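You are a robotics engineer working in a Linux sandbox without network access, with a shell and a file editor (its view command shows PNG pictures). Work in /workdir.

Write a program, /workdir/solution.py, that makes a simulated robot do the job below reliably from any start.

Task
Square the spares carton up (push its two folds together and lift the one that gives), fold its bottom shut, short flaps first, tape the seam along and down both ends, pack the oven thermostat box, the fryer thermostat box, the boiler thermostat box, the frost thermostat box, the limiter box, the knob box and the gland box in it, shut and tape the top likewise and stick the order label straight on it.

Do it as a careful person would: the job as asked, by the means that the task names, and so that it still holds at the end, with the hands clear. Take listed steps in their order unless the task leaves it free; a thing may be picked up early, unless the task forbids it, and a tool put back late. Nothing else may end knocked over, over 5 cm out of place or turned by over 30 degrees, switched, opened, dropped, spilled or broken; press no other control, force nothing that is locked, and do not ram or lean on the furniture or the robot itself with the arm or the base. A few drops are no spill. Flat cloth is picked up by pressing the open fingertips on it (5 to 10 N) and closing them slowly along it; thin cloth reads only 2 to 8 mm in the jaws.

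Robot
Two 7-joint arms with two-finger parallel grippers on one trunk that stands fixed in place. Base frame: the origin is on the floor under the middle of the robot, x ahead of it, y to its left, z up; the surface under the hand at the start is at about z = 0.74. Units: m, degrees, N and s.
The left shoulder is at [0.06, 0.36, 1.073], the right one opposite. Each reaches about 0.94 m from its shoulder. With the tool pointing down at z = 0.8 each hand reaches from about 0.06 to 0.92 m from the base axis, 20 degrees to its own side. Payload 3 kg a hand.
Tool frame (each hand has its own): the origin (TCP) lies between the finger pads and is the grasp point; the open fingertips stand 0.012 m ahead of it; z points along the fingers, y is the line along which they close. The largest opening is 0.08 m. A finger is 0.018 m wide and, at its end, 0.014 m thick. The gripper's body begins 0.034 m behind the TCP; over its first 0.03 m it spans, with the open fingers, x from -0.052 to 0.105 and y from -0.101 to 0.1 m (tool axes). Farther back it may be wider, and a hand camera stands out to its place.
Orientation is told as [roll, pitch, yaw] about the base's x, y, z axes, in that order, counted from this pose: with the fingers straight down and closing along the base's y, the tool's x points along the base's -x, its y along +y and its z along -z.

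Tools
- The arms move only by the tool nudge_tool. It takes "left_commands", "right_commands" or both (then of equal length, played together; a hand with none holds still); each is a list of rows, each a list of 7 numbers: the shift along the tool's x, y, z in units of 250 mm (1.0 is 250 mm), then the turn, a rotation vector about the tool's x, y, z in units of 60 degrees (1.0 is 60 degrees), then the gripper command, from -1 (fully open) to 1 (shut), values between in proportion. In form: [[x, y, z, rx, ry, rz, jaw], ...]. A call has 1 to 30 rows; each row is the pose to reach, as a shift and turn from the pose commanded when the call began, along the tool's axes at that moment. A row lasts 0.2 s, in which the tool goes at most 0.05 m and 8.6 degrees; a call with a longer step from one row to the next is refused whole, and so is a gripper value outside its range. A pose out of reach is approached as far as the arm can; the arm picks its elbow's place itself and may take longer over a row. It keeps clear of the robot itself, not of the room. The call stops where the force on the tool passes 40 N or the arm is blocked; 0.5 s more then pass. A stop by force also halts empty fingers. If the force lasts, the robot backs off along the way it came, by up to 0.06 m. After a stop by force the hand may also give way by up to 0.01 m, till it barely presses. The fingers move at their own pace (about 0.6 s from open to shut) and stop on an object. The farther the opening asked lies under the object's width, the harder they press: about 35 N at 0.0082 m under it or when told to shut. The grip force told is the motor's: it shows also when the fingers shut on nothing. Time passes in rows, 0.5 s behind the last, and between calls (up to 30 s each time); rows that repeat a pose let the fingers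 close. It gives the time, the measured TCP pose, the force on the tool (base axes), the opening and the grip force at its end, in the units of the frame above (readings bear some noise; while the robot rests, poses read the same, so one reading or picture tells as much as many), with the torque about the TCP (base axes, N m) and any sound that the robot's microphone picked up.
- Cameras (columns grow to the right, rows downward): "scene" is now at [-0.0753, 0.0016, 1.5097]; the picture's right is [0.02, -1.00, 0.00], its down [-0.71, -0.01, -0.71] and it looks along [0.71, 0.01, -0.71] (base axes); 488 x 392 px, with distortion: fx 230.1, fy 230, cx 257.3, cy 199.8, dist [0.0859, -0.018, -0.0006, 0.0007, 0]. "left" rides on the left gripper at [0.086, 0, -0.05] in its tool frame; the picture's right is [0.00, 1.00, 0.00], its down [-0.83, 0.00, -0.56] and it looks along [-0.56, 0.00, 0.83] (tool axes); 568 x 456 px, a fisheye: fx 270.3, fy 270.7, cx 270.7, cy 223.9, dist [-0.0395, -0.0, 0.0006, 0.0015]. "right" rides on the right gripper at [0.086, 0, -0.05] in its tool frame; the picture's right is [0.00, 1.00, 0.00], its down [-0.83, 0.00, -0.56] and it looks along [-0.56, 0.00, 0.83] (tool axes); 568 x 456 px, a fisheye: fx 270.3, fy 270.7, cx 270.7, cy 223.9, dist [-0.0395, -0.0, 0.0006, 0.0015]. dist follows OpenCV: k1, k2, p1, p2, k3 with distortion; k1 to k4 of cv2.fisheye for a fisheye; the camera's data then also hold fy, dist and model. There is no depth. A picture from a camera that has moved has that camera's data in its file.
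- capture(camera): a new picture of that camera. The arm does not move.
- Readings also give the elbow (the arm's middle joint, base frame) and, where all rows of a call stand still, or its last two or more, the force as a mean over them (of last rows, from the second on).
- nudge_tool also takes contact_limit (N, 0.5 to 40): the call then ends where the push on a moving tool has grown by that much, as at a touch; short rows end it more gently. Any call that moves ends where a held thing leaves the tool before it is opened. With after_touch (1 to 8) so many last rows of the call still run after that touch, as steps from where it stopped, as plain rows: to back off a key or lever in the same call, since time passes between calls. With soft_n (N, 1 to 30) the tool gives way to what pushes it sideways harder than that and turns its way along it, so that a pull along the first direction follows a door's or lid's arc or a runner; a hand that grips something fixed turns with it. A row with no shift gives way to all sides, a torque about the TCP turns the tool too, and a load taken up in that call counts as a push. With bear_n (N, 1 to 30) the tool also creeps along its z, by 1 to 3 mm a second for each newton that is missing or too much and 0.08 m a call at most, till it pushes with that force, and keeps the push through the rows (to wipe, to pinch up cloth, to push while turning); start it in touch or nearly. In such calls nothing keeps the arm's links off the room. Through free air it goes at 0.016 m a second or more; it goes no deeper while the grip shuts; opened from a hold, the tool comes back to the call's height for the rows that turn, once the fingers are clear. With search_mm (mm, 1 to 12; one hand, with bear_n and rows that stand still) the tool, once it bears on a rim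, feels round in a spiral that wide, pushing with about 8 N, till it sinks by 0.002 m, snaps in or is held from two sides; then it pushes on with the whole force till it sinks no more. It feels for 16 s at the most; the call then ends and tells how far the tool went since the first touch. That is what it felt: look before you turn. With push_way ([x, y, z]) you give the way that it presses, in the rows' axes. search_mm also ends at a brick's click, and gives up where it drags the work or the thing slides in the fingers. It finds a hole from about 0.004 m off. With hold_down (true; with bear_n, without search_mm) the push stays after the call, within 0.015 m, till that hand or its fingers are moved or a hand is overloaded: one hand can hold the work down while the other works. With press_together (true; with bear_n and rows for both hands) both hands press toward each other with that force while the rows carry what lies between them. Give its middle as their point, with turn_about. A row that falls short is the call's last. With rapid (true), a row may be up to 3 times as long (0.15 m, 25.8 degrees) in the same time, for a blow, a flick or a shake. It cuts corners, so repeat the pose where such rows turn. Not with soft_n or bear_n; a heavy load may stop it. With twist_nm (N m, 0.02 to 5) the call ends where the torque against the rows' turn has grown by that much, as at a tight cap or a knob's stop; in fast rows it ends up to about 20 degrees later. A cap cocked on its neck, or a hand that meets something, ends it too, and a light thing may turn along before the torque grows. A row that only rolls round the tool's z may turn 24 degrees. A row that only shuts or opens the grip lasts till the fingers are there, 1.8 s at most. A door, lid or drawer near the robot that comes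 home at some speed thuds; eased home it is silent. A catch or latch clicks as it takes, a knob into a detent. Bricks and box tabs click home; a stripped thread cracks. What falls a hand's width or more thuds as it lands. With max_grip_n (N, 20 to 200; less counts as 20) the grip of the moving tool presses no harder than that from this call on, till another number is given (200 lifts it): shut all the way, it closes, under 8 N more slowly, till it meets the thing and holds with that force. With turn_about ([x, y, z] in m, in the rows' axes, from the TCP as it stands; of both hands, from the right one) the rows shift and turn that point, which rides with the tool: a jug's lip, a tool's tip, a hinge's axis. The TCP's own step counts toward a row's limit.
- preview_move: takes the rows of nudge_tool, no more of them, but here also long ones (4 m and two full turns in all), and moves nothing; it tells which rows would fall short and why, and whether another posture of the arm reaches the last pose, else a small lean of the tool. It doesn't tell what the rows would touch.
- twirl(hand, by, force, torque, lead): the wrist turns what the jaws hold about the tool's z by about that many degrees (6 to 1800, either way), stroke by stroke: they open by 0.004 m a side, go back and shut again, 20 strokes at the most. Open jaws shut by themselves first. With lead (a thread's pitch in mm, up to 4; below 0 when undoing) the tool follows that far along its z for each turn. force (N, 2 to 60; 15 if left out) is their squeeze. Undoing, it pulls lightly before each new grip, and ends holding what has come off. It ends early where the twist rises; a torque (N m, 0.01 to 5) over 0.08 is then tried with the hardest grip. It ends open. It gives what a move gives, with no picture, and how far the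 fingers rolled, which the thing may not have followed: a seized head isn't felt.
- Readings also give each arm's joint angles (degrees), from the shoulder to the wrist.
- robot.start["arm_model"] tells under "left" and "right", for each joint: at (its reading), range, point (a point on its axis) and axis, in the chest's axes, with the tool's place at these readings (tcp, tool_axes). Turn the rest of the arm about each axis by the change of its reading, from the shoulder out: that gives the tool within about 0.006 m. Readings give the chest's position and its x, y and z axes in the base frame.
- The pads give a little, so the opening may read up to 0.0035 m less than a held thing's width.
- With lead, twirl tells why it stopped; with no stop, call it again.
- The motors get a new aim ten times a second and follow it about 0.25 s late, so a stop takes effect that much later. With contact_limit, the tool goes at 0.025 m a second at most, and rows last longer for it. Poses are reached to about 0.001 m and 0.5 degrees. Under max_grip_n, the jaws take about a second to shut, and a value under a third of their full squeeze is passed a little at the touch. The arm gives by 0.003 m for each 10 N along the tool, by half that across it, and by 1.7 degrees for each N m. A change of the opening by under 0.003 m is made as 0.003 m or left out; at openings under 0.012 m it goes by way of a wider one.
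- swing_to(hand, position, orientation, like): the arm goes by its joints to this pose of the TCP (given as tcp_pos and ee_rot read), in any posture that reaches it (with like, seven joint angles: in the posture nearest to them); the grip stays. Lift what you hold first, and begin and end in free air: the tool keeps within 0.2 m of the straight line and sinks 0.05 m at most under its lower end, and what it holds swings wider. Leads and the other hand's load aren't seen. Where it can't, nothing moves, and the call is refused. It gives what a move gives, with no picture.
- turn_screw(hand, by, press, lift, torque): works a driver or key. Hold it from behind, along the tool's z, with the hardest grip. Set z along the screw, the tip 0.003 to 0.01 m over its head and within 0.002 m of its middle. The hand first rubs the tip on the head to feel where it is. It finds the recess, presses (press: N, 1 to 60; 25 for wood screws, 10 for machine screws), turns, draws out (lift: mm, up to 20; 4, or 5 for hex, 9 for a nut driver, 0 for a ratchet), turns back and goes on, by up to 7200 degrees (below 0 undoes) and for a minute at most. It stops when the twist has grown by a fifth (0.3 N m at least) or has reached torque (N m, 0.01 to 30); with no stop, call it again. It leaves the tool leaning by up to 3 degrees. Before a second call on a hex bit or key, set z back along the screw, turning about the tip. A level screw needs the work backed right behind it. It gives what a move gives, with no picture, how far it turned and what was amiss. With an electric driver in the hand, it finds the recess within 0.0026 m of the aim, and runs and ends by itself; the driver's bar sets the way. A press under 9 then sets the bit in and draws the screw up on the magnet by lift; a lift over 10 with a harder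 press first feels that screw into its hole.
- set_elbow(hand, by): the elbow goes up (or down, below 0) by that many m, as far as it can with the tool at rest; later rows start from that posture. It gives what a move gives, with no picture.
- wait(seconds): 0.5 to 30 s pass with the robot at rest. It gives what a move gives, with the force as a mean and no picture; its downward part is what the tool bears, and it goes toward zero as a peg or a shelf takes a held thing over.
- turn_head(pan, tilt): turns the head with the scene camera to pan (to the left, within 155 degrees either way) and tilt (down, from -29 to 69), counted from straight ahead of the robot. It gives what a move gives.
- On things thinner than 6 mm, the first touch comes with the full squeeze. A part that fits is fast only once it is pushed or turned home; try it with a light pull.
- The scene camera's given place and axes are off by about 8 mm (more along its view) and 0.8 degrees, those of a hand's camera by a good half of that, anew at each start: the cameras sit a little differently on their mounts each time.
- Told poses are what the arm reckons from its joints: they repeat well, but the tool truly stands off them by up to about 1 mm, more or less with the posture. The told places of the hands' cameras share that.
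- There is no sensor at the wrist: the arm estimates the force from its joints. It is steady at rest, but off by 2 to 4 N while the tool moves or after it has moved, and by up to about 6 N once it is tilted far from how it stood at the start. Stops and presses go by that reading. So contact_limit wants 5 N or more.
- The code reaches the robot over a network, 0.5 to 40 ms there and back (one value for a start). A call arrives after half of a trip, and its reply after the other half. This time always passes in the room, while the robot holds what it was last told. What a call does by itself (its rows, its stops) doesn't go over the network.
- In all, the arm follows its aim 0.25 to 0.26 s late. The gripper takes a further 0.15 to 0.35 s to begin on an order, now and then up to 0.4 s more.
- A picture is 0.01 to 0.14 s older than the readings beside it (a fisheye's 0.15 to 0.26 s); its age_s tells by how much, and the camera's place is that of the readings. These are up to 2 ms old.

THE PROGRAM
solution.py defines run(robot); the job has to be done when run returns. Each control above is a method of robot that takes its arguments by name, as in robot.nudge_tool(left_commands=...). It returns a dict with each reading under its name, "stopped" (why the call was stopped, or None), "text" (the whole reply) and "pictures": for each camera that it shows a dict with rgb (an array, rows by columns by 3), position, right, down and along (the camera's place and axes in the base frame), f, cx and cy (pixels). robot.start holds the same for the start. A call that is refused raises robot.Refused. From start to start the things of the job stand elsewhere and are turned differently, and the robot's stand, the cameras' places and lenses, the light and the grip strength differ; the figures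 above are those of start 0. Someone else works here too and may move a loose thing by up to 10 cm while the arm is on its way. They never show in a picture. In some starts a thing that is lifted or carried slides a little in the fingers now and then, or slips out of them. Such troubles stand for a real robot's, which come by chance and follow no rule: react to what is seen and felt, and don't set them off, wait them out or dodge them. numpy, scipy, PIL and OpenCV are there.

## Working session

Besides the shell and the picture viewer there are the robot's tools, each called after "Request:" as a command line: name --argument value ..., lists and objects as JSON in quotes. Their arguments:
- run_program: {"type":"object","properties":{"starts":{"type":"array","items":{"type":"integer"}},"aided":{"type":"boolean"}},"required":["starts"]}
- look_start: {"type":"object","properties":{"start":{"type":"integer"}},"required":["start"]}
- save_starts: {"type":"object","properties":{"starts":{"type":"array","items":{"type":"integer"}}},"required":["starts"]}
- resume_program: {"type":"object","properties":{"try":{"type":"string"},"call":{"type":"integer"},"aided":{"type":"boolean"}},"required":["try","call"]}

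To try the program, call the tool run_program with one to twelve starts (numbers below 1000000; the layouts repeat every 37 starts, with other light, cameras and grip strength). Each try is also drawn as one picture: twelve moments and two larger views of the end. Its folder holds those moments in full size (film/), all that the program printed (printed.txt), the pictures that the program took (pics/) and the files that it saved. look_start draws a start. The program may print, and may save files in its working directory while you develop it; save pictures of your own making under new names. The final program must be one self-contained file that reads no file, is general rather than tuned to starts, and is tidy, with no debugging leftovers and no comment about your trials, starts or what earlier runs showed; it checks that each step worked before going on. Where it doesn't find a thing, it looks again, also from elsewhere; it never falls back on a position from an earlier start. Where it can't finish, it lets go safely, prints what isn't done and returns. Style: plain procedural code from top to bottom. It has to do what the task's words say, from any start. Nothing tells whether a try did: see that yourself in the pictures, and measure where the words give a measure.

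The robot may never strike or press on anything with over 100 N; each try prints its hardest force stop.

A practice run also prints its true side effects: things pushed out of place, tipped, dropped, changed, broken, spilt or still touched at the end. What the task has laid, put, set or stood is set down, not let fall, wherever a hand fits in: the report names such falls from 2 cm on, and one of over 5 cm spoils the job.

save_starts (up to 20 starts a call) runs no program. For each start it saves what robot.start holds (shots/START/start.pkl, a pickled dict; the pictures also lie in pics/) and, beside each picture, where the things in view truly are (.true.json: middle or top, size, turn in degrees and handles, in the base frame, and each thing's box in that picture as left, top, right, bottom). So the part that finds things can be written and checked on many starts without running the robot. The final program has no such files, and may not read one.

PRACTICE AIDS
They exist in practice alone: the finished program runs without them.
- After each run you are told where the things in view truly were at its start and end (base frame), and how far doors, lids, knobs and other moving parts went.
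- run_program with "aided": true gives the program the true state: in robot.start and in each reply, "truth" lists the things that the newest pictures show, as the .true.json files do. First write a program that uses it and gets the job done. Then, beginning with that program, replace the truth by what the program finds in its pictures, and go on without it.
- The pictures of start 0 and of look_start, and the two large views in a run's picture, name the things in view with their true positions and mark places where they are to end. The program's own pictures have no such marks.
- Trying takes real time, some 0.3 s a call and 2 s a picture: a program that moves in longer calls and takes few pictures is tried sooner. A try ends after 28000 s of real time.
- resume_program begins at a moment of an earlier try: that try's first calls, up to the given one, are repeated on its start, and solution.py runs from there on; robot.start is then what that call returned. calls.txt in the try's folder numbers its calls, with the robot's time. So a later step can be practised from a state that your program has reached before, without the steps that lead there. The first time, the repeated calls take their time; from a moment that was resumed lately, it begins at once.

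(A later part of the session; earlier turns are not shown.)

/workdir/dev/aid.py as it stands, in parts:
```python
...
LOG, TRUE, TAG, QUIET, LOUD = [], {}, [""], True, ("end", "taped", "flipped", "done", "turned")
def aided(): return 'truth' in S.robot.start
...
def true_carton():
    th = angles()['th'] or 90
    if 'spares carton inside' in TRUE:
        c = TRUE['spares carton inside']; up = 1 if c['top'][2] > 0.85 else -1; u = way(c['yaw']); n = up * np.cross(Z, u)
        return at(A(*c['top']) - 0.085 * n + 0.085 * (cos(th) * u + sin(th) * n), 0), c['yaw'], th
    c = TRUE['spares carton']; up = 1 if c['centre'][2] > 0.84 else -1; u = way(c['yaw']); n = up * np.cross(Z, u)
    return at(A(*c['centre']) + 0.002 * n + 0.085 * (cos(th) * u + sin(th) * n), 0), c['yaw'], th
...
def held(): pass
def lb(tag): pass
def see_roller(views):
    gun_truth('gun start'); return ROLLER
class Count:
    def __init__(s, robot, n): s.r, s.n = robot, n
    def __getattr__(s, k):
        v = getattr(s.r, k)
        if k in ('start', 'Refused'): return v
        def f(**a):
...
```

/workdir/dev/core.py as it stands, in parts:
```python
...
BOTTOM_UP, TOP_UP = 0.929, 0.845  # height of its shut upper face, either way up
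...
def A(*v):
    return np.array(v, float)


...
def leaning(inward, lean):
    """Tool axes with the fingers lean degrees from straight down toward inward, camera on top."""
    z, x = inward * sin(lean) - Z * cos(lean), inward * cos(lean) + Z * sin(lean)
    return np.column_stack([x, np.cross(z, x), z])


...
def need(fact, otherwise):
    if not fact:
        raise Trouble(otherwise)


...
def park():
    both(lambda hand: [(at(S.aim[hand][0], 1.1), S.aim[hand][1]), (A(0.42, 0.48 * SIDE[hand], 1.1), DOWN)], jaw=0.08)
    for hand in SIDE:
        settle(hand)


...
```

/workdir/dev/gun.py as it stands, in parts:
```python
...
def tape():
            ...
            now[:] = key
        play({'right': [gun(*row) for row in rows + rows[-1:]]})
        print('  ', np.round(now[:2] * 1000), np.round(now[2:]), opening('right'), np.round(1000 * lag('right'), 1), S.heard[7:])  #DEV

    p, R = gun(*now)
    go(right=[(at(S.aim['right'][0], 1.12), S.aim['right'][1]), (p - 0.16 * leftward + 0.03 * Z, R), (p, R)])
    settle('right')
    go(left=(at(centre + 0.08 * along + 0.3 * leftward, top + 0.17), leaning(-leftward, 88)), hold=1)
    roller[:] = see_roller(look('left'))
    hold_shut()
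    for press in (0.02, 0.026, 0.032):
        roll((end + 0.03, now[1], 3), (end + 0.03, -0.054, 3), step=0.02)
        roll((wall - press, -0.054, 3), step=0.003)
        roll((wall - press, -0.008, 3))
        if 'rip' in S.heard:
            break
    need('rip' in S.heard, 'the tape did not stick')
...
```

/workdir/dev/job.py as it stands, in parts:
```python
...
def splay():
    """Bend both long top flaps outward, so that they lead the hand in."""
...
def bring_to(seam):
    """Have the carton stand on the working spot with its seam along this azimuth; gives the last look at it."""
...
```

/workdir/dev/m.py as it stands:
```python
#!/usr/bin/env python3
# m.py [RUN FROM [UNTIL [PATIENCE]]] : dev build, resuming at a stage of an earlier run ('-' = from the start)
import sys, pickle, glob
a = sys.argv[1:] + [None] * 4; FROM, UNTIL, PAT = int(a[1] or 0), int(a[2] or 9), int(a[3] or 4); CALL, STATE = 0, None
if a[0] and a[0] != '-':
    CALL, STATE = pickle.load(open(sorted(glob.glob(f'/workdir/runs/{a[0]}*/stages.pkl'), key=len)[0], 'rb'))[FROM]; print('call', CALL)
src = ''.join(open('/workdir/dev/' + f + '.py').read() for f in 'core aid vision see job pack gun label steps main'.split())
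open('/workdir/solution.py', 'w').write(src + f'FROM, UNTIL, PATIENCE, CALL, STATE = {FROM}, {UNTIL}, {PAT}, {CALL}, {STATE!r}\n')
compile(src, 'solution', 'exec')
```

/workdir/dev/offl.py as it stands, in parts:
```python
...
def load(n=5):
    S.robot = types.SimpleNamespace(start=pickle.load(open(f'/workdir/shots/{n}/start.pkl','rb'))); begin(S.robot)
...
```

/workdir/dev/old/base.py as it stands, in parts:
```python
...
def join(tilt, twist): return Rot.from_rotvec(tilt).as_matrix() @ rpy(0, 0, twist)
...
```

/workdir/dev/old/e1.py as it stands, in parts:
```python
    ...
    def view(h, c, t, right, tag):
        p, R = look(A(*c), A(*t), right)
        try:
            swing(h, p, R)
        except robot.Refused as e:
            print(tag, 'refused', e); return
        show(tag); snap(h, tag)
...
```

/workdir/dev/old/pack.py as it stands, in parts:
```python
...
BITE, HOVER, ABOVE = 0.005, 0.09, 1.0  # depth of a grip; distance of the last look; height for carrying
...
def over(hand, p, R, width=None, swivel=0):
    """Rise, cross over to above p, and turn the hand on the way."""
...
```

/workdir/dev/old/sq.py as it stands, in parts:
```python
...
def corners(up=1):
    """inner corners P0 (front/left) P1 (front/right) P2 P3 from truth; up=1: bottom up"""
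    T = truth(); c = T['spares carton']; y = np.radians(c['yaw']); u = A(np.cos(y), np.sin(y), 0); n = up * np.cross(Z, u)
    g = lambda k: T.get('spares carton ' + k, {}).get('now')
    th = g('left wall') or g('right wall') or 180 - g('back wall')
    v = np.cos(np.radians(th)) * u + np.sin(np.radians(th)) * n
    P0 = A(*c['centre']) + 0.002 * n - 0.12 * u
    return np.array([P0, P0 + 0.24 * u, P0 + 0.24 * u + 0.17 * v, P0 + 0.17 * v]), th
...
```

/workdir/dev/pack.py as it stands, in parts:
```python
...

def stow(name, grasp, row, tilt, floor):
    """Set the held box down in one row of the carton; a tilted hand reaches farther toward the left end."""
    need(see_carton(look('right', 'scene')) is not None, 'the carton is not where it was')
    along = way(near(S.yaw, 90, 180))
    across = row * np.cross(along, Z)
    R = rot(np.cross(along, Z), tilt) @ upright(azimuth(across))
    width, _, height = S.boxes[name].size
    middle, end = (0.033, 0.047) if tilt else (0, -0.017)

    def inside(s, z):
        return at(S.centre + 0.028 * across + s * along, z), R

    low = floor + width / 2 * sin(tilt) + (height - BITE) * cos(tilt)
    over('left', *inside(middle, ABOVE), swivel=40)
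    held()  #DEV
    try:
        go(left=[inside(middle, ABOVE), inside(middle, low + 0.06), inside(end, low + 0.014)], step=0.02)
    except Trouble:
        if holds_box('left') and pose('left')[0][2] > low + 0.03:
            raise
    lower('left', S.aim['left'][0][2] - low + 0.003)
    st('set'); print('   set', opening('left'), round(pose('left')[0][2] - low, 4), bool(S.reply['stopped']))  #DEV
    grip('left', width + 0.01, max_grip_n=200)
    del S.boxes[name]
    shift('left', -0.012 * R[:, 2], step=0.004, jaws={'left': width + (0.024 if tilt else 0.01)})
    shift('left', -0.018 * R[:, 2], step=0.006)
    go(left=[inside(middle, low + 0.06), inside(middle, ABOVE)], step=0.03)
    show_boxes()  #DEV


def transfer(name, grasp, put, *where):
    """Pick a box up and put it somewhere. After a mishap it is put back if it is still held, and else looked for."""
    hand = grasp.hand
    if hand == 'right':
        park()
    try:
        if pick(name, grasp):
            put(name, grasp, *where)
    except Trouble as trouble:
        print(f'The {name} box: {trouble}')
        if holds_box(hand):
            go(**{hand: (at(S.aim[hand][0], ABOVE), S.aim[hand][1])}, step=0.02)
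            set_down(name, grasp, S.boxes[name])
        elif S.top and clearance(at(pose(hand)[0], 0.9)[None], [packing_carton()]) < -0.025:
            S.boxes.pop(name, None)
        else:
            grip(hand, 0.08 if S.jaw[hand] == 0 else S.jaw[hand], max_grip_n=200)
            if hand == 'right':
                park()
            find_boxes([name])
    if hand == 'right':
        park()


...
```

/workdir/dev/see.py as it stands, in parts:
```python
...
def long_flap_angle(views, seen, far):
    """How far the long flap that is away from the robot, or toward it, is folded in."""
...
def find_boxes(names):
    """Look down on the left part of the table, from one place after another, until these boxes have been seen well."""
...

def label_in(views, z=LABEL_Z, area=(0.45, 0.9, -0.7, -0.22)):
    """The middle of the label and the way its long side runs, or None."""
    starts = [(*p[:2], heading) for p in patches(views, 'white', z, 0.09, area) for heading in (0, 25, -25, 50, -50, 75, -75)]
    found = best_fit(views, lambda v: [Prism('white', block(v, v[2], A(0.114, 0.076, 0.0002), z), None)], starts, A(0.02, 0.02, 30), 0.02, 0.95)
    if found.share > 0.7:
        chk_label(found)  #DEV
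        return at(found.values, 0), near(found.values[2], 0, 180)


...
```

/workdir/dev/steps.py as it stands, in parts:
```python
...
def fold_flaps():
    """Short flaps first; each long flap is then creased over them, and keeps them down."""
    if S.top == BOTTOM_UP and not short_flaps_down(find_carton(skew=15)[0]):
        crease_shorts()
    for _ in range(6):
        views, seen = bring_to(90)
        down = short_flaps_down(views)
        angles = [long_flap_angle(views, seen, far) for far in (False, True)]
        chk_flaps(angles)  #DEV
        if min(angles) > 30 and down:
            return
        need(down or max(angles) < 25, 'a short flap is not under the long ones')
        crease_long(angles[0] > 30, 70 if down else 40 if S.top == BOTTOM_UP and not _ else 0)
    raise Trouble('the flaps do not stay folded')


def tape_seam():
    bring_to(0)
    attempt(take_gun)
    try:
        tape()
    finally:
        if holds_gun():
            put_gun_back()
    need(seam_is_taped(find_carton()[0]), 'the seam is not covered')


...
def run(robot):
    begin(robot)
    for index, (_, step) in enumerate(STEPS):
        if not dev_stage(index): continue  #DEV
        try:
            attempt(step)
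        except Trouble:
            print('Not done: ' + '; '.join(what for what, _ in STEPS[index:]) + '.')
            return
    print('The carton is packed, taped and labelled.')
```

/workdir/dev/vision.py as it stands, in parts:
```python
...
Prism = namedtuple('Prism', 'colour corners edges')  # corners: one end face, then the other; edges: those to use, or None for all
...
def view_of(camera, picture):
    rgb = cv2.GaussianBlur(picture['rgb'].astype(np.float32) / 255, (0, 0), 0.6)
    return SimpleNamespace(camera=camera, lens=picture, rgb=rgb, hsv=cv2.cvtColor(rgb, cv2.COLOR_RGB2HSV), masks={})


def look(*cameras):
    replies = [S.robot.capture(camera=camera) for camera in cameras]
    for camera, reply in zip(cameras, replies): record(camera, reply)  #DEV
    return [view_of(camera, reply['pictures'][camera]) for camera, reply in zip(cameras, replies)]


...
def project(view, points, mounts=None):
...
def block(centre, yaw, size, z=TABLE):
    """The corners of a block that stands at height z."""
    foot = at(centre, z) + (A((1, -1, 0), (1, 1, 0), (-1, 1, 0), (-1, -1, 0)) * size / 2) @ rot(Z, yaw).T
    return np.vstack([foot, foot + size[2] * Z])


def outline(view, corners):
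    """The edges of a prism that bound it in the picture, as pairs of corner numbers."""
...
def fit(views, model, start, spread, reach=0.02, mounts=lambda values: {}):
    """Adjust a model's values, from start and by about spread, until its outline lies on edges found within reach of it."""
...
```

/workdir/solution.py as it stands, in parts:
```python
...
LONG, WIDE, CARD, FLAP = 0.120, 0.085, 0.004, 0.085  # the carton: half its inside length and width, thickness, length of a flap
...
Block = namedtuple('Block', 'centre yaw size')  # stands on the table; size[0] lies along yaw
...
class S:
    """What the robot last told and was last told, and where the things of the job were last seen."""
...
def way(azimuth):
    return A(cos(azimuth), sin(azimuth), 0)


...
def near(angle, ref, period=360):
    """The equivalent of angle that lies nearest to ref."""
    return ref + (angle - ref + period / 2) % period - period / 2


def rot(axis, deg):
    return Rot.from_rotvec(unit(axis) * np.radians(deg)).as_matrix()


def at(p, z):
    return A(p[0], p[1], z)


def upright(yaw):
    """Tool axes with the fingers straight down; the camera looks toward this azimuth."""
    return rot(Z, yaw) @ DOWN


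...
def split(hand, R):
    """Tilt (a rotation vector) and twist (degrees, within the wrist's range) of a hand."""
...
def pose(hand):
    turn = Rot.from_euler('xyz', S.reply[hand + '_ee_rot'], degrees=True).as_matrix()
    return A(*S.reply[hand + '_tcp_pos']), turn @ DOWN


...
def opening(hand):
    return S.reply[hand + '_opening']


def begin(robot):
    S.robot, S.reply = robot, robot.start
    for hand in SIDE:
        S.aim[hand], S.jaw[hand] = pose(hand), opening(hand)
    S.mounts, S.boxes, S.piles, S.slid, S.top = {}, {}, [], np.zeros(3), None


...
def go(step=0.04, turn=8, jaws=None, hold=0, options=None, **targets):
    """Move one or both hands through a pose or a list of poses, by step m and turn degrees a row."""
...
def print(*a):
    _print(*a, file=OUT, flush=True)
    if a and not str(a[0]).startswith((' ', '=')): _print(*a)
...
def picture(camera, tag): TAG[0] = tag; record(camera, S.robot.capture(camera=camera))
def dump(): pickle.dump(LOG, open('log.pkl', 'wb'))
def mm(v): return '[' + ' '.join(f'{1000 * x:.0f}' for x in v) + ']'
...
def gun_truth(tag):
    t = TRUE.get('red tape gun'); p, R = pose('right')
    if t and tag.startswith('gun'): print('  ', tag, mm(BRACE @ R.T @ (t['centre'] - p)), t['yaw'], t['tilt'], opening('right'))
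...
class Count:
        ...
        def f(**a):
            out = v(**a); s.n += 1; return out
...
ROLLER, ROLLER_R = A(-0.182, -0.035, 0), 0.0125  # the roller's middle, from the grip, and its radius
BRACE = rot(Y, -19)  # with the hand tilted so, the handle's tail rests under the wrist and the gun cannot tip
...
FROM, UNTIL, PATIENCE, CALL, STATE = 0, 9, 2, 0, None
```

```bash
cd /workdir/dev; cat > x.py <<'E'
#!/usr/bin/env python3
# x.py RUN LOGINDEX|stage:N CALL testfile : dev build that runs test() from a call, with the state of a log entry
import sys, pickle, glob
run, idx, call, tf = sys.argv[1:5]; d = sorted(glob.glob(f'/workdir/runs/{run}*/'), key=len)[0]
st = pickle.load(open(d + 'stages.pkl', 'rb'))[int(idx[6:])][1] if idx.startswith('stage') else pickle.dumps(pickle.load(open(d + 'log.pkl', 'rb'))[int(idx)]['state'])
src = ''.join(open('/workdir/dev/' + f + '.py').read() for f in 'core aid vision see job pack gun label steps'.split()) + open(tf).read()
src += f'''
FROM, UNTIL, PATIENCE = 0, 9, 4
def run(robot):
    begin(Count(robot, {call}))
    for k, v in pickle.loads({st!r}).items(): setattr(S, k, v)
    S.boxes = {{k: Block(*b) for k, b in S.boxes.items()}}
    try: test()
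    except SystemExit: pass
    except Trouble as e: print('TROUBLE', e, [f'{{f.name}}:{{f.lineno}}' for f in traceback.extract_tb(e.__traceback__)][1:]); picture('scene', 'trouble')
    finally: dump()
'''
open('/workdir/solution.py', 'w').write(src); compile(src, 'solution', 'exec')
E
chmod +x x.py; cat > t1.py <<'E'
def test():
    S.jaw['right'] = 0
    centre, top, along = S.centre, S.top, way(near(S.yaw, 0, 180))
    end, leftward = LONG + CARD, np.cross(Z, along)
    R = rot(leftward, -3) @ np.column_stack([Z, along, leftward])
    p, R = at(centre + (end + 0.03) * along, top + 0.03) - R @ ROLLER, R @ BRACE
    def say(tag):
        picture('scene', tag); print(tag, S.reply['clock'], mm(pose('right')[0]), opening('right'), S.reply['right_ft_force'], S.heard); gun_truth('gun')
    go(right=(at(S.aim['right'][0], 1.12), S.aim['right'][1])); say('up')
    p0, R0 = S.aim['right']; p1 = p - 0.16 * leftward + 0.03 * Z
    (t0, w0), (t1, w1) = split('right', R0), split('right', R)
    for s in (0.25, 0.5, 0.75, 1):
        go(right=(p0 + s * (p1 - p0), Rot.from_rotvec(t0 + s * (t1 - t0)).as_matrix() @ upright(w0 + s * (w1 - w0)))); say(str(s))
    go(right=(p, R)); say('there')
E
./x.py 092 84 387 t1.py
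```

```text
(no output)
```

Request:
resume_program --try "092_start14" --call 387 --aided true

```text
start 14: the program ran to its end; ended at 760 s after 12 calls; force stops 0; side effects: none; picture: runs/093_start14/film.png
truly, at the start (base frame, m): oven thermostat box middle [0.564, 0.254, 0.76], turned 146.0 degrees; spares carton inside top [0.64, 0.07, 0.828], turned -90.0 degrees; fryer thermostat box middle [0.869, 0.447, 0.76], turned 91.0 degrees; boiler thermostat box middle [0.886, 0.128, 0.76], turned 83.0 degrees; frost thermostat box middle [0.685, 0.262, 0.76], turned -78.0 degrees; limiter box middle [0.577, 0.44, 0.758], turned -25.0 degrees; knob box middle [0.729, 0.347, 0.761], turned 171.0 degrees; gland box middle [0.846, 0.286, 0.755], turned 10.0 degrees; order label middle [0.725, -0.485, 0.815], turned -90.0 degrees; spares carton back bottom flap middle [0.591, -0.1, 0.752], turned to 0.0 degrees (shut 90.0, open 0.0); spares carton back wall middle [0.685, -0.1, 0.752], turned to 178.0 degrees (shut 90.0, open 0.0); spares carton back top flap middle [0.779, -0.1, 0.752], turned to 0.0 degrees (shut 90.0, open 0.0); red tape gun middle [0.704, -0.325, 0.769], turned 0.0 degrees; spares carton front bottom flap middle [0.591, 0.07, 0.742], turned to 0.0 degrees (shut 90.0, open 0.0); spares carton left bottom flap middle [0.595, 0.105, 0.749], turned to 0.0 degrees (shut 90.0, open 0.0); spares carton left wall middle [0.685, 0.105, 0.749], turned to 2.0 degrees (shut 90.0, open 0.0)
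truly, at the end (base frame, m): spares carton middle [0.634, 0.077, 0.792], turned -1.0 degrees; oven thermostat box middle [0.571, 0.037, 0.767], turned -1.0 degrees; spares carton inside top [0.633, -0.01, 0.748], turned -1.0 degrees; fryer thermostat box middle [0.563, -0.051, 0.767], turned -1.0 degrees; boiler thermostat box middle [0.649, 0.032, 0.765], turned 179.0 degrees; frost thermostat box middle [0.648, -0.053, 0.765], turned -179.0 degrees; limiter box middle [0.576, 0.027, 0.805], turned 179.0 degrees; knob box middle [0.648, -0.041, 0.807], turned 180.0 degrees; gland box middle [0.65, 0.026, 0.801], turned 179.0 degrees; order label middle [0.725, -0.485, 0.815], turned -90.0 degrees; spares carton right top flap middle [0.712, -0.011, 0.842], turned to 86.6 degrees (shut 90.0, open 0.0); spares carton back top flap middle [0.633, -0.072, 0.879], turned to 34.7 degrees (shut 90.0, open 0.0); spares carton front top flap middle [0.634, 0.048, 0.875], turned to 42.2 degrees (shut 90.0, open 0.0); spares carton right wall middle [0.755, -0.011, 0.792], turned to 89.9 degrees (shut 90.0, open 0.0); red tape gun middle [0.92, 0.112, 0.778], turned -117.0 degrees; spares carton right bottom flap middle [0.712, -0.011, 0.745], turned to 89.7 degrees (shut 90.0, open 0.0)
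truly, parts that move: spares carton back bottom flap turns from 90 (shut) to 0 (open) degrees: 0 at the start, 0 to 90.3 on the way, 90 at the end; spares carton back wall turns from 90 (shut) to 0 (open) degrees: 178 at the start, 45 to 178 on the way, 90.1 at the end; spares carton back top flap turns from 90 (shut) to 0 (open) degrees: 0 at the start, -24.6 to 90.3 on the way, 34.7 at the end; spares carton front bottom flap turns from 90 (shut) to 0 (open) degrees: 0 at the start, 0 to 90.3 on the way, 90 at the end; spares carton left bottom flap turns from 90 (shut) to 0 (open) degrees: 0 at the start, 0 to 99.4 on the way, 89.7 at the end; spares carton left wall turns from 90 (shut) to 0 (open) degrees: 2 at the start, 2 to 135 on the way, 89.9 at the end; spares carton left top flap turns from 90 (shut) to 0 (open) degrees: 0 at the start, 0 to 99.3 on the way, 86.7 at the end; spares carton front top flap turns from 90 (shut) to 0 (open) degrees: 0 at the start, -25.2 to 90.3 on the way, 42.2 at the end
up 751.0 [661 -342 1120] 0.022 [0.5, 0.0, -6.7] 
0.25 752.8 [698 -300 1112] 0.022 [-0.1, -0.5, -4.7] 
0.5 754.5 [735 -258 1106] 0.022 [-0.6, -1.3, -7.4] 
0.75 756.2 [773 -215 1097] 0.022 [-0.5, -0.7, -7.1] 
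1 758.0 [810 -173 1090] 0.022 [-1.1, -1.5, -7.6] 
TROUBLE stopped in row 5 (right hand): the held thing left the tool; the commanded pose is now the measured one ['test:1523', 'go:162', 'play:145', 'need:184']
```

```bash
cd /workdir/dev; cat > t1.py <<'E'
def test():
    S.jaw['right'] = 0
    centre, top, along = S.centre, S.top, way(near(S.yaw, 0, 180))
    end, leftward = LONG + CARD, np.cross(Z, along)
    R = rot(leftward, -3) @ np.column_stack([Z, along, leftward])
    p, R = at(centre + (end + 0.03) * along, top + 0.03) - R @ ROLLER, R @ BRACE
    def say(tag):
        picture('left', tag); print(tag, S.reply['clock'], mm(pose('right')[0]), opening('right'), S.reply['right_ft_force'], S.reply['right_finger_force'], S.heard); gun_truth('gun')
    go(left=(at(centre + 0.16 * along + 0.3 * leftward, top + 0.17), leaning(-leftward, 88)), hold=1)
    go(right=[(at(S.aim['right'][0], 1.12), S.aim['right'][1]), (p - 0.16 * leftward + 0.03 * Z, R)]); say('there')
    try:
        for k in range(1, 9):
            go(right=(p + (1 - k / 8) * (-0.16 * leftward + 0.03 * Z), R)); say(str(k))
    except Trouble as e: say(str(e))
E
./x.py 092 84 387 t1.py
```

```text
(no output)
```

Request:
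resume_program --try "092_start14" --call 387 --aided true

```text
start 14: the program ran to its end; ended at 764 s after 19 calls; force stops 0; side effects: sp gun is still touched; picture: runs/094_start14/film.png
truly, at the start (base frame, m): oven thermostat box middle [0.564, 0.254, 0.76], turned 146.0 degrees; spares carton inside top [0.64, 0.07, 0.828], turned -90.0 degrees; fryer thermostat box middle [0.869, 0.447, 0.76], turned 91.0 degrees; boiler thermostat box middle [0.886, 0.128, 0.76], turned 83.0 degrees; frost thermostat box middle [0.685, 0.262, 0.76], turned -78.0 degrees; limiter box middle [0.577, 0.44, 0.758], turned -25.0 degrees; knob box middle [0.729, 0.347, 0.761], turned 171.0 degrees; gland box middle [0.846, 0.286, 0.755], turned 10.0 degrees; order label middle [0.725, -0.485, 0.815], turned -90.0 degrees; spares carton back bottom flap middle [0.591, -0.1, 0.752], turned to 0.0 degrees (shut 90.0, open 0.0); spares carton back wall middle [0.685, -0.1, 0.752], turned to 178.0 degrees (shut 90.0, open 0.0); spares carton back top flap middle [0.779, -0.1, 0.752], turned to 0.0 degrees (shut 90.0, open 0.0); red tape gun middle [0.704, -0.325, 0.769], turned 0.0 degrees; spares carton front bottom flap middle [0.591, 0.07, 0.742], turned to 0.0 degrees (shut 90.0, open 0.0); spares carton left bottom flap middle [0.595, 0.105, 0.749], turned to 0.0 degrees (shut 90.0, open 0.0); spares carton left wall middle [0.685, 0.105, 0.749], turned to 2.0 degrees (shut 90.0, open 0.0)
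truly, at the end (base frame, m): spares carton middle [0.635, 0.077, 0.792], turned -1.0 degrees; oven thermostat box middle [0.572, 0.037, 0.767], turned -1.0 degrees; fryer thermostat box middle [0.564, -0.051, 0.767], turned -1.0 degrees; limiter box middle [0.577, 0.027, 0.805], turned 179.0 degrees; knob box middle [0.649, -0.041, 0.807], turned 180.0 degrees; gland box middle [0.65, 0.026, 0.801], turned 179.0 degrees; order label middle [0.725, -0.485, 0.815], turned -90.0 degrees; red tape gun middle [0.833, -0.013, 1.02], turned -12.0 degrees; spares carton right top flap middle [0.713, -0.011, 0.842], turned to 86.6 degrees (shut 90.0, open 0.0); spares carton back top flap middle [0.634, -0.072, 0.879], turned to 34.7 degrees (shut 90.0, open 0.0); spares carton front top flap middle [0.635, 0.048, 0.875], turned to 42.2 degrees (shut 90.0, open 0.0); spares carton right wall middle [0.756, -0.011, 0.792], turned to 89.9 degrees (shut 90.0, open 0.0); carton leaflet middle [1.049, -0.02, 0.873], turned -90.0 degrees; spares carton right bottom flap middle [0.713, -0.011, 0.745], turned to 89.7 degrees (shut 90.0, open 0.0); spares carton back wall middle [0.634, -0.097, 0.792], turned to 90.1 degrees (shut 90.0, open 0.0); spares carton left top flap middle [0.556, -0.009, 0.842], turned to 86.7 degrees (shut 90.0, open 0.0)
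truly, parts that move: spares carton back bottom flap turns from 90 (shut) to 0 (open) degrees: 0 at the start, 0 to 0 on the way, 0 at the end; spares carton back wall turns from 90 (shut) to 0 (open) degrees: 178 at the start, 90.1 to 178 on the way, 90.1 at the end; spares carton back top flap turns from 90 (shut) to 0 (open) degrees: 0 at the start, 0 to 34.7 on the way, 34.7 at the end; spares carton front bottom flap turns from 90 (shut) to 0 (open) degrees: 0 at the start, 0 to 0 on the way, 0 at the end; spares carton left bottom flap turns from 90 (shut) to 0 (open) degrees: 0 at the start, 0 to 0 on the way, 0 at the end; spares carton left wall turns from 90 (shut) to 0 (open) degrees: 2 at the start, 2 to 89.9 on the way, 89.9 at the end; spares carton front top flap turns from 90 (shut) to 0 (open) degrees: 42.2 at the start, 42.2 to 42.2 on the way, 42.2 at the end; spares carton right top flap turns from 90 (shut) to 0 (open) degrees: 86.6 at the start, 86.6 to 86.6 on the way, 86.6 at the end
there 757.1 [811 -173 1090] 0.022 [-0.6, -2.2, -7.1] 28.9 
1 757.8 [811 -154 1086] 0.022 [-1.3, -2.9, -7.0] 29.4 
2 758.6 [811 -134 1082] 0.022 [-0.1, -2.4, -6.7] 29.5 
3 759.5 [811 -113 1079] 0.022 [-1.2, -2.3, -6.8] 28.8 
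4 760.3 [812 -93 1075] 0.022 [-0.4, -1.9, -6.8] 29.0 
5 761.1 [812 -73 1071] 0.022 [-0.9, -2.6, -6.9] 28.8 
6 761.8 [813 -54 1067] 0.022 [-0.1, -2.2, -7.3] 28.5 
7 762.7 [813 -34 1063] 0.022 [-0.4, -0.7, -7.2] 29.5 
8 763.7 [813 -13 1060] 0.022 [-0.1, -2.0, -5.9] 29.4
```

```bash
cd /workdir/dev; python3 lv.py 094 0.9 3 0,4,8
```

```text
/workdir/runs/094_start14/ (410, 1533, 3)
```

View /workdir/view/a.png

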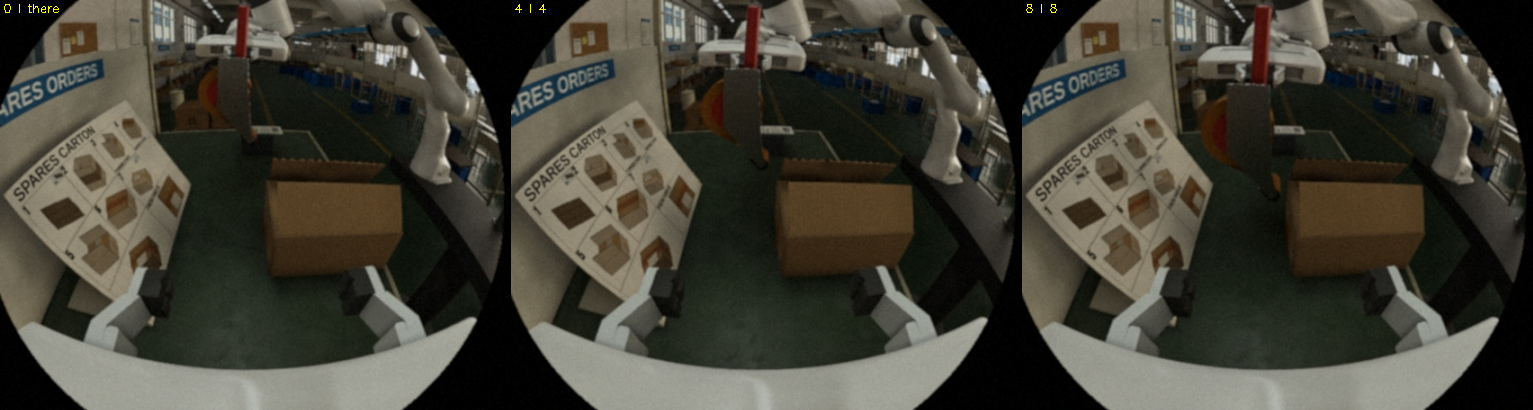

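```bash
cd /workdir/dev; python3 - <<'E'
import pickle, cv2, numpy as np
L=pickle.load(open('../runs/092_start14/log.pkl','rb')); M=pickle.load(open('../runs/094_start14/log.pkl','rb'))
ims=[]
for e,c in ((L[33],(130,0,400,260)),(M[8],(150,0,420,260))):
    im=e['pic']['rgb'][c[1]:c[3],c[0]:c[2],::-1]; im=cv2.resize(im,None,fx=2.8,fy=2.8,interpolation=cv2.INTER_CUBIC); ims.append(np.clip(255*(im/255.)**0.65,0,255).astype(np.uint8))
cv2.imwrite('../view/a.png',np.hstack(ims))
E
cat offl.py data.py | cut -c1-200
```

```text
import pickle, types
exec(open('/workdir/dev/core.py').read())
def load(n=5):
    S.robot = types.SimpleNamespace(start=pickle.load(open(f'/workdir/shots/{n}/start.pkl','rb'))); begin(S.robot)
load()
np.set_printoptions(precision=3, suppress=True, linewidth=160)
import json, glob
def truth(n):
    T = {}
    for f in sorted(glob.glob(f'/workdir/shots/{n}/pics/*.true.json')):
        t = json.load(open(f)); t = t.get('things', t) if isinstance(t, dict) else t
        T.update({x['name']: x for x in t})
    return T
def flat_of(T):
    c = T['spares carton inside']; u = way(c['yaw'])
    return at(A(*c['top']) + 0.045 * np.cross(Z, u) + 0.085 * u, 0), c['yaw']
import glob, pickle, json, os
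def logs(*pats):
    for pat in pats:
        for f in sorted(glob.glob(f'/workdir/runs/{pat}/log.pkl')):
            yield f.split('/')[-2], pickle.load(open(f, 'rb'))
def things(e): return {t['name']: t for t in e['truth']}
def shot(n):
    s = pickle.load(open(f'/workdir/shots/{n}/start.pkl', 'rb')); return s['pictures'], truth(n)
```

View /workdir/view/a.png

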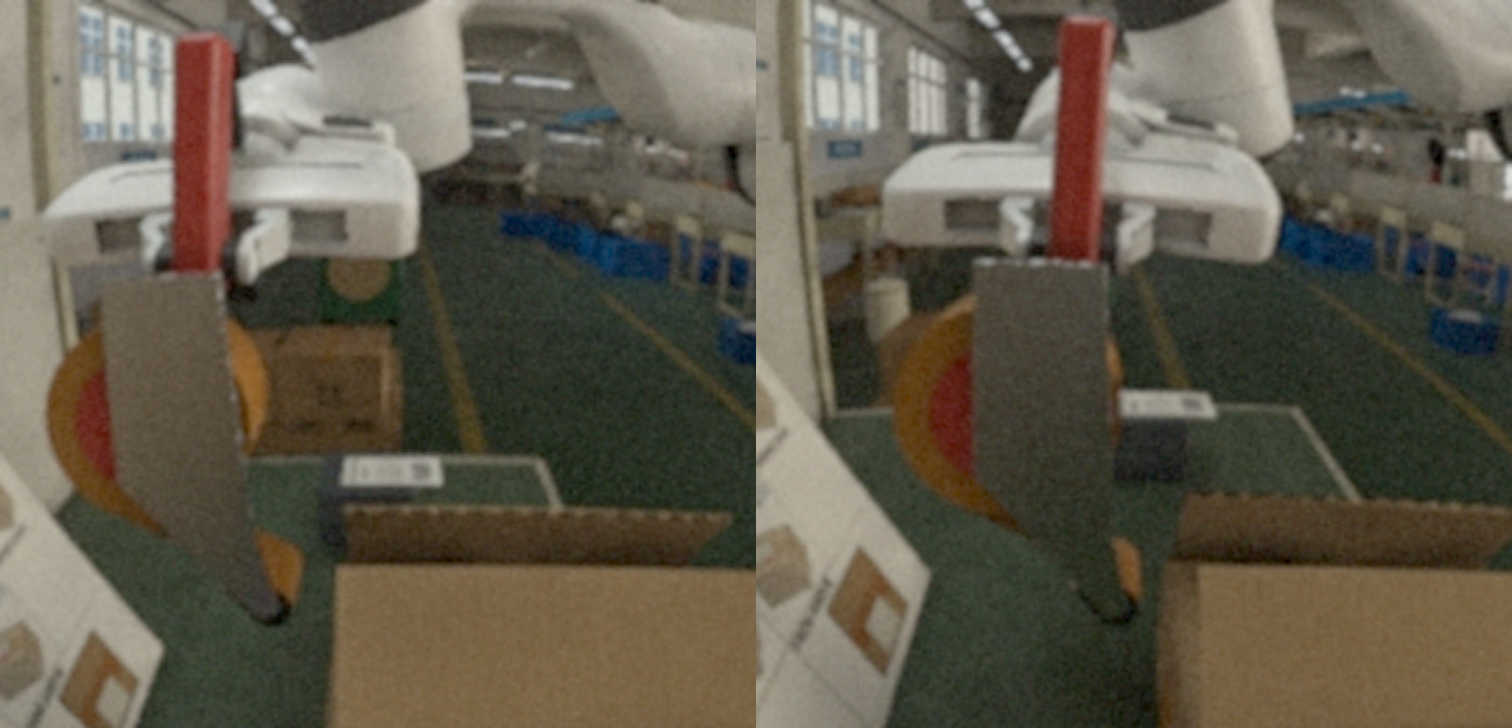

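```bash
cd /workdir/dev; cat > vt.py <<'E'
import time, traceback
exec(open('/workdir/dev/offl.py').read()); exec(open('/workdir/dev/data.py').read())
for _f in 'vision see job pack gun label'.split(): exec(''.join(l for l in open(f'/workdir/dev/{_f}.py') if '#DEV' not in l))
def V(e):
    if 'state' in e:
        for k, v in e['state'].items(): setattr(S, k, v)
        S.boxes = {k: Block(*b) for k, b in S.boxes.items()}
    return view_of(e['cam'], e['pic'])
def mm(v): return '[' + ' '.join(f'{1000 * x:.1f}' for x in v) + ']'
def LL(run): return pickle.load(open(sorted(glob.glob(f'/workdir/runs/{run}*/log.pkl'), key=len)[0], 'rb'))
def draw(view, prisms, scale=2, crop=True, radius=3):
    im = cv2.resize(view.lens['rgb'][..., ::-1], None, fx=scale, fy=scale, interpolation=cv2.INTER_CUBIC); im = np.clip(255 * (im / 255.0) ** 0.7, 0, 255).astype(np.uint8); U = []
    for p in prisms:
        for i, j in outline(view, p.corners):
            if p.edges is None or (i, j) in p.edges:
                uv = project(view, np.linspace(p.corners[i], p.corners[j], 14)); U.append(uv)
                for u in uv: cv2.circle(im, tuple(((u + 0.5) * scale - 0.5).round().astype(int)), 1, (255, 255, 0), -1)
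    if crop and U:
        U = np.vstack(U); a = np.maximum((U.min(0) - 15) * scale, 0).astype(int); b = np.maximum((U.max(0) + 15) * scale, 30).astype(int); im = im[a[1]:b[1], a[0]:b[0]]
    return im
def sheet(ims, cols, size=None):
    if size: ims = [cv2.resize(i, None, fx=size / max(i.shape[:2]), fy=size / max(i.shape[:2]), interpolation=cv2.INTER_AREA) for i in ims if i.size]
    H = max(i.shape[0] for i in ims); W = max(i.shape[1] for i in ims)
    ims = [cv2.copyMakeBorder(i, 0, H - i.shape[0], 0, W - i.shape[1], cv2.BORDER_CONSTANT) for i in ims]
    while len(ims) % cols: ims.append(np.zeros_like(ims[0]))
    cv2.imwrite('/workdir/view/a.png', np.vstack([np.hstack(ims[i:i + cols]) for i in range(0, len(ims), cols)]))
E
cat > t_r.py <<'E'
exec(open('vt.py').read())
ims=[]
for e in [LL('092')[33]] + LL('094')[4::2]:
    v=V(e); p,R=e['pose']['right']; G=R@BRACE.T
    def handle(q):
        c=block(A(0.045+q[0],0,0),0,A(0.13,0.021,0.022),q[1]-0.013)
        return [Prism('red', p+c@rot(Z,q[2]).T@G.T, None)]
    f=fit([v],handle,[0,0,0],A(0.02,0.005,3),0.02); print(mm(f.values[:2]),f.values[2],f.share)
    ims.append(draw(v,handle(f.values),5))
sheet(ims,4)
E
python3 t_r.py
```

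```text
[0.9 5.4] -0.7371754756681886 0.6296296296296297
[-1.8 2.2] 0.06163463929507297 0.8
[0.2 -0.5] -1.3590354138762166 0.7551020408163265
[-1.9 7.1] 0.3541658338668312 0.8421052631578947
```

View /workdir/view/a.png

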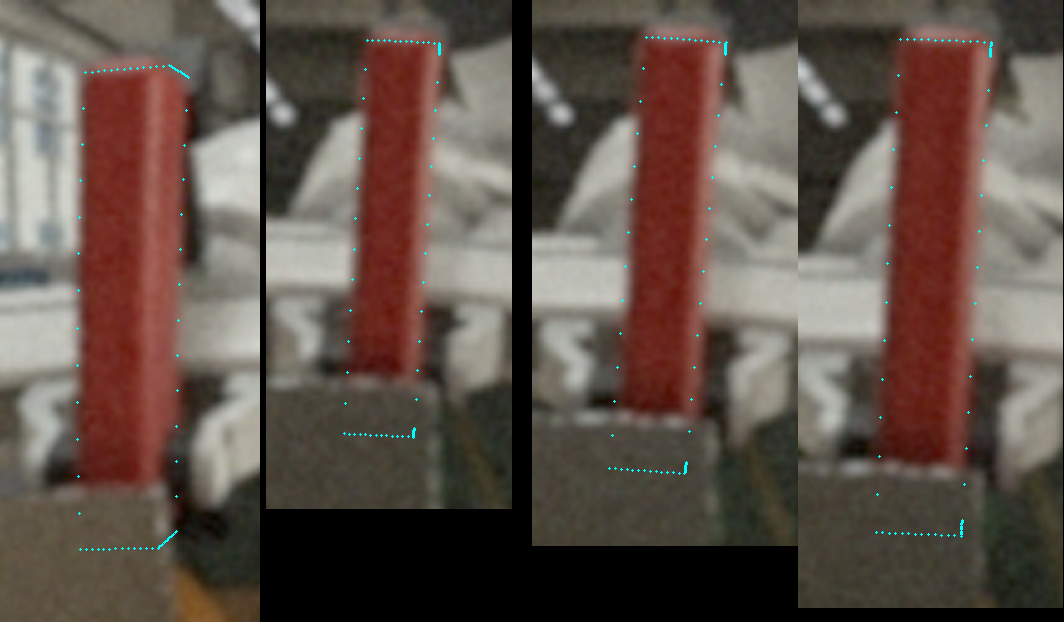

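```bash
cd /workdir/dev; cat > t_r.py <<'E'
exec(open('vt.py').read())
ims=[]
for e in [LL('092')[33]] + LL('094')[3:]:
    v=V(e); p,R=e['pose']['right']; G=R@BRACE.T
    for zf in (0.012,0.016):
        def handle(q):
            c=block(A(0.053+q[0]/2+q[1]/2,q[2],0),0,A(0.114+q[1]-q[0],0.021,zf+0.013),-0.013)
            return [Prism('red', p+c@G.T, None)]
        f=fit([v],handle,[0,0,0],A(0.02,0.02,0.005),0.02); print(zf,mm(f.values),round(f.share,2),end='   ')
    print()
E
python3 t_r.py
```

```text
0.012 [1.8 1.3 0.1] 0.77   0.016 [2.5 0.6 -0.8] 0.81   
0.012 [0.7 -1.9 0.1] 0.95   0.016 [1.0 -2.6 -0.1] 0.95   
0.012 [1.3 -1.9 0.0] 0.97   0.016 [1.6 -2.6 -0.2] 0.97   
0.012 [1.9 -0.3 -1.0] 0.98   0.016 [2.3 -1.0 -1.1] 0.98   
0.012 [1.0 -0.3 -1.9] 1.0   0.016 [1.5 -1.0 -2.0] 1.0   
0.012 [-0.2 -1.7 0.1] 0.94   0.016 [0.4 -2.4 -0.1] 0.91   
0.012 [-0.4 -1.1 0.5] 0.96   0.016 [0.2 -1.9 0.4] 0.96   
```

```bash
cd /workdir/dev; python3 - <<'E'
import re
def sub(f, a, b, n=1):
    s = open(f).read(); assert s.count(a) >= 1, (f, a); open(f, 'w').write(s.replace(a, b) if n == 0 else s.replace(a, b, n))
sub('see.py', '''def label_in(''', '''def slide_in_jaws(views):
    """How far the held gun has slid along its handle."""
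    p, R = pose('right')

    def handle(v):
        return [Prism('red', p + block(A(0.053 + v[0], v[1]), 0, A(0.113, 0.021, 0.025), -0.013) @ BRACE @ R.T, None)]

    found = fit(views, handle, (0, 0), A(0.02, 0.005))
    print('   slide', mm(found.values), round(found.share, 2)); gun_truth('gun start')  #DEV
    need(found.share > 0.5 and abs(found.values[0]) < 0.016, 'the tape gun does not sit well in the jaws')
    return found.values[0] if abs(found.values[0]) > 0.003 else 0.0


def label_in(''')
sub('gun.py', "roller[:] = see_roller(look('left'))", "roller[0] += slide_in_jaws(look('left'))")
sub('aid.py', '''def see_roller(views):
    gun_truth('gun start'); return ROLLER
''', '')
sub('steps.py', "40 if S.top == BOTTOM_UP and not _ else 0", "40 if S.top == BOTTOM_UP else 0")
sub('steps.py', '''    bring_to(0)
    splay()
''', '''    bring_to(0)
    splay()
    views, seen = bring_to(90)
    print('   splayed', [round(long_flap_angle(views, seen, far)) for far in (False, True)])  #DEV
    need(all(long_flap_angle(views, seen, far) < 10 for far in (False, True)), 'a long flap hangs over the opening')
''')
sub('steps.py', '''    bring_to(90)
    find_boxes(list(S.boxes))''', '''    bring_to(90)
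    find_boxes(list(S.boxes))''')
s = open('pack.py').read()
a = s.index('def stow('); b = s.index('def transfer(')
body = s[a:b].replace("'left'", 'hand').replace("    along = way(near(S.yaw, 90, 180))\n", "    hand, along = grasp.hand, way(near(S.yaw, 90, 180))\n").replace("go(left=[inside(middle, ABOVE), inside(middle, low + 0.06), inside(end, low + 0.014)], step=0.02)", "go(**{hand: [inside(middle, ABOVE), inside(middle, low + 0.06), inside(end, low + 0.014)]}, step=0.02)").replace("go(left=[inside(middle, low + 0.06), inside(middle, ABOVE)], step=0.03)", "go(**{hand: [inside(middle, low + 0.06), inside(middle, ABOVE)]}, step=0.03)")
open('pack.py', 'w').write(s[:a] + body + s[b:])
sub('aid.py', 'def lb(tag): pass', '''def lb(tag):
    if tag in ('up', 'laid') and aided(): picture('right', 'label ' + tag); picture('scene', 'label ' + tag)
def finale():
    TRUE.clear(); picture('scene', 'final')
    over('left', at(S.centre + A(0.2, 0.1, 0), 0), upright(-30), height=1.0); picture('left', 'final'); park()
    if aided():
        c, yaw, th = true_carton(); t = TRUE.get('order label') or next((x for e in LOG[::-1] for x in e['truth'] if x['name'] == 'order label'))
        print('   FINAL label', mm(rot(Z, -near(yaw, 0, 180)) @ (t['centre'] - c)), near(t['yaw'] - 90 - yaw, 0, 180), t['tilt'], 'troubles', getattr(S, 'troubles', 0), 't', round(S.reply['clock']), 'calls', S.robot.n)''')
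sub('steps.py', "    print('The carton is packed, taped and labelled.')", "    if UNTIL > 8: finale()  #DEV\n    print('The carton is packed, taped and labelled.')")
E
grep -n "def stow" -A32 pack.py | head -40; cat lg.sh; ./m.py - 0 9 4
```

```text
141:def stow(name, grasp, row, tilt, floor):
142-    """Set the held box down in one row of the carton; a tilted hand reaches farther toward the left end."""
143-    need(see_carton(look('right', 'scene')) is not None, 'the carton is not where it was')
144-    hand, along = grasp.hand, way(near(S.yaw, 90, 180))
145-    across = row * np.cross(along, Z)
146-    R = rot(np.cross(along, Z), tilt) @ upright(azimuth(across))
147-    width, _, height = S.boxes[name].size
148-    middle, end = (0.033, 0.047) if tilt else (0, -0.017)
149-
150-    def inside(s, z):
151-        return at(S.centre + 0.028 * across + s * along, z), R
152-
153-    low = floor + width / 2 * sin(tilt) + (height - BITE) * cos(tilt)
154-    over(hand, *inside(middle, ABOVE), swivel=40)
155-    held()  #DEV
156-    try:
157-        go(**{hand: [inside(middle, ABOVE), inside(middle, low + 0.06), inside(end, low + 0.014)]}, step=0.02)
158-    except Trouble:
159-        if holds_box(hand) and pose(hand)[0][2] > low + 0.03:
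160-            raise
161-    lower(hand, S.aim[hand][0][2] - low + 0.003)
162-    st('set'); print('   set', opening(hand), round(pose(hand)[0][2] - low, 4), bool(S.reply['stopped']))  #DEV
163-    grip(hand, width + 0.01, max_grip_n=200)
164-    del S.boxes[name]
165-    shift(hand, -0.012 * R[:, 2], step=0.004, jaws={hand: width + (0.024 if tilt else 0.01)})
166-    shift(hand, -0.018 * R[:, 2], step=0.006)
167-    go(**{hand: [inside(middle, low + 0.06), inside(middle, ABOVE)]}, step=0.03)
168-    show_boxes()  #DEV
169-
170-
171-def transfer(name, grasp, put, *where):
172-    """Pick a box up and put it somewhere. After a mishap it is put back if it is still held, and else looked for."""
173-    hand = grasp.hand
#!/bin/bash
d=$(ls -d /workdir/runs/*/ | sort | tail -1); [ -n "$1" ] && d=$(ls -d /workdir/runs/$1*/ | head -1)
sed 's/ tilt 90//; s/; the commanded pose is now the measured one//; s/ (the readings are from after the stop)//' $d/log.txt | cut -c1-170
```

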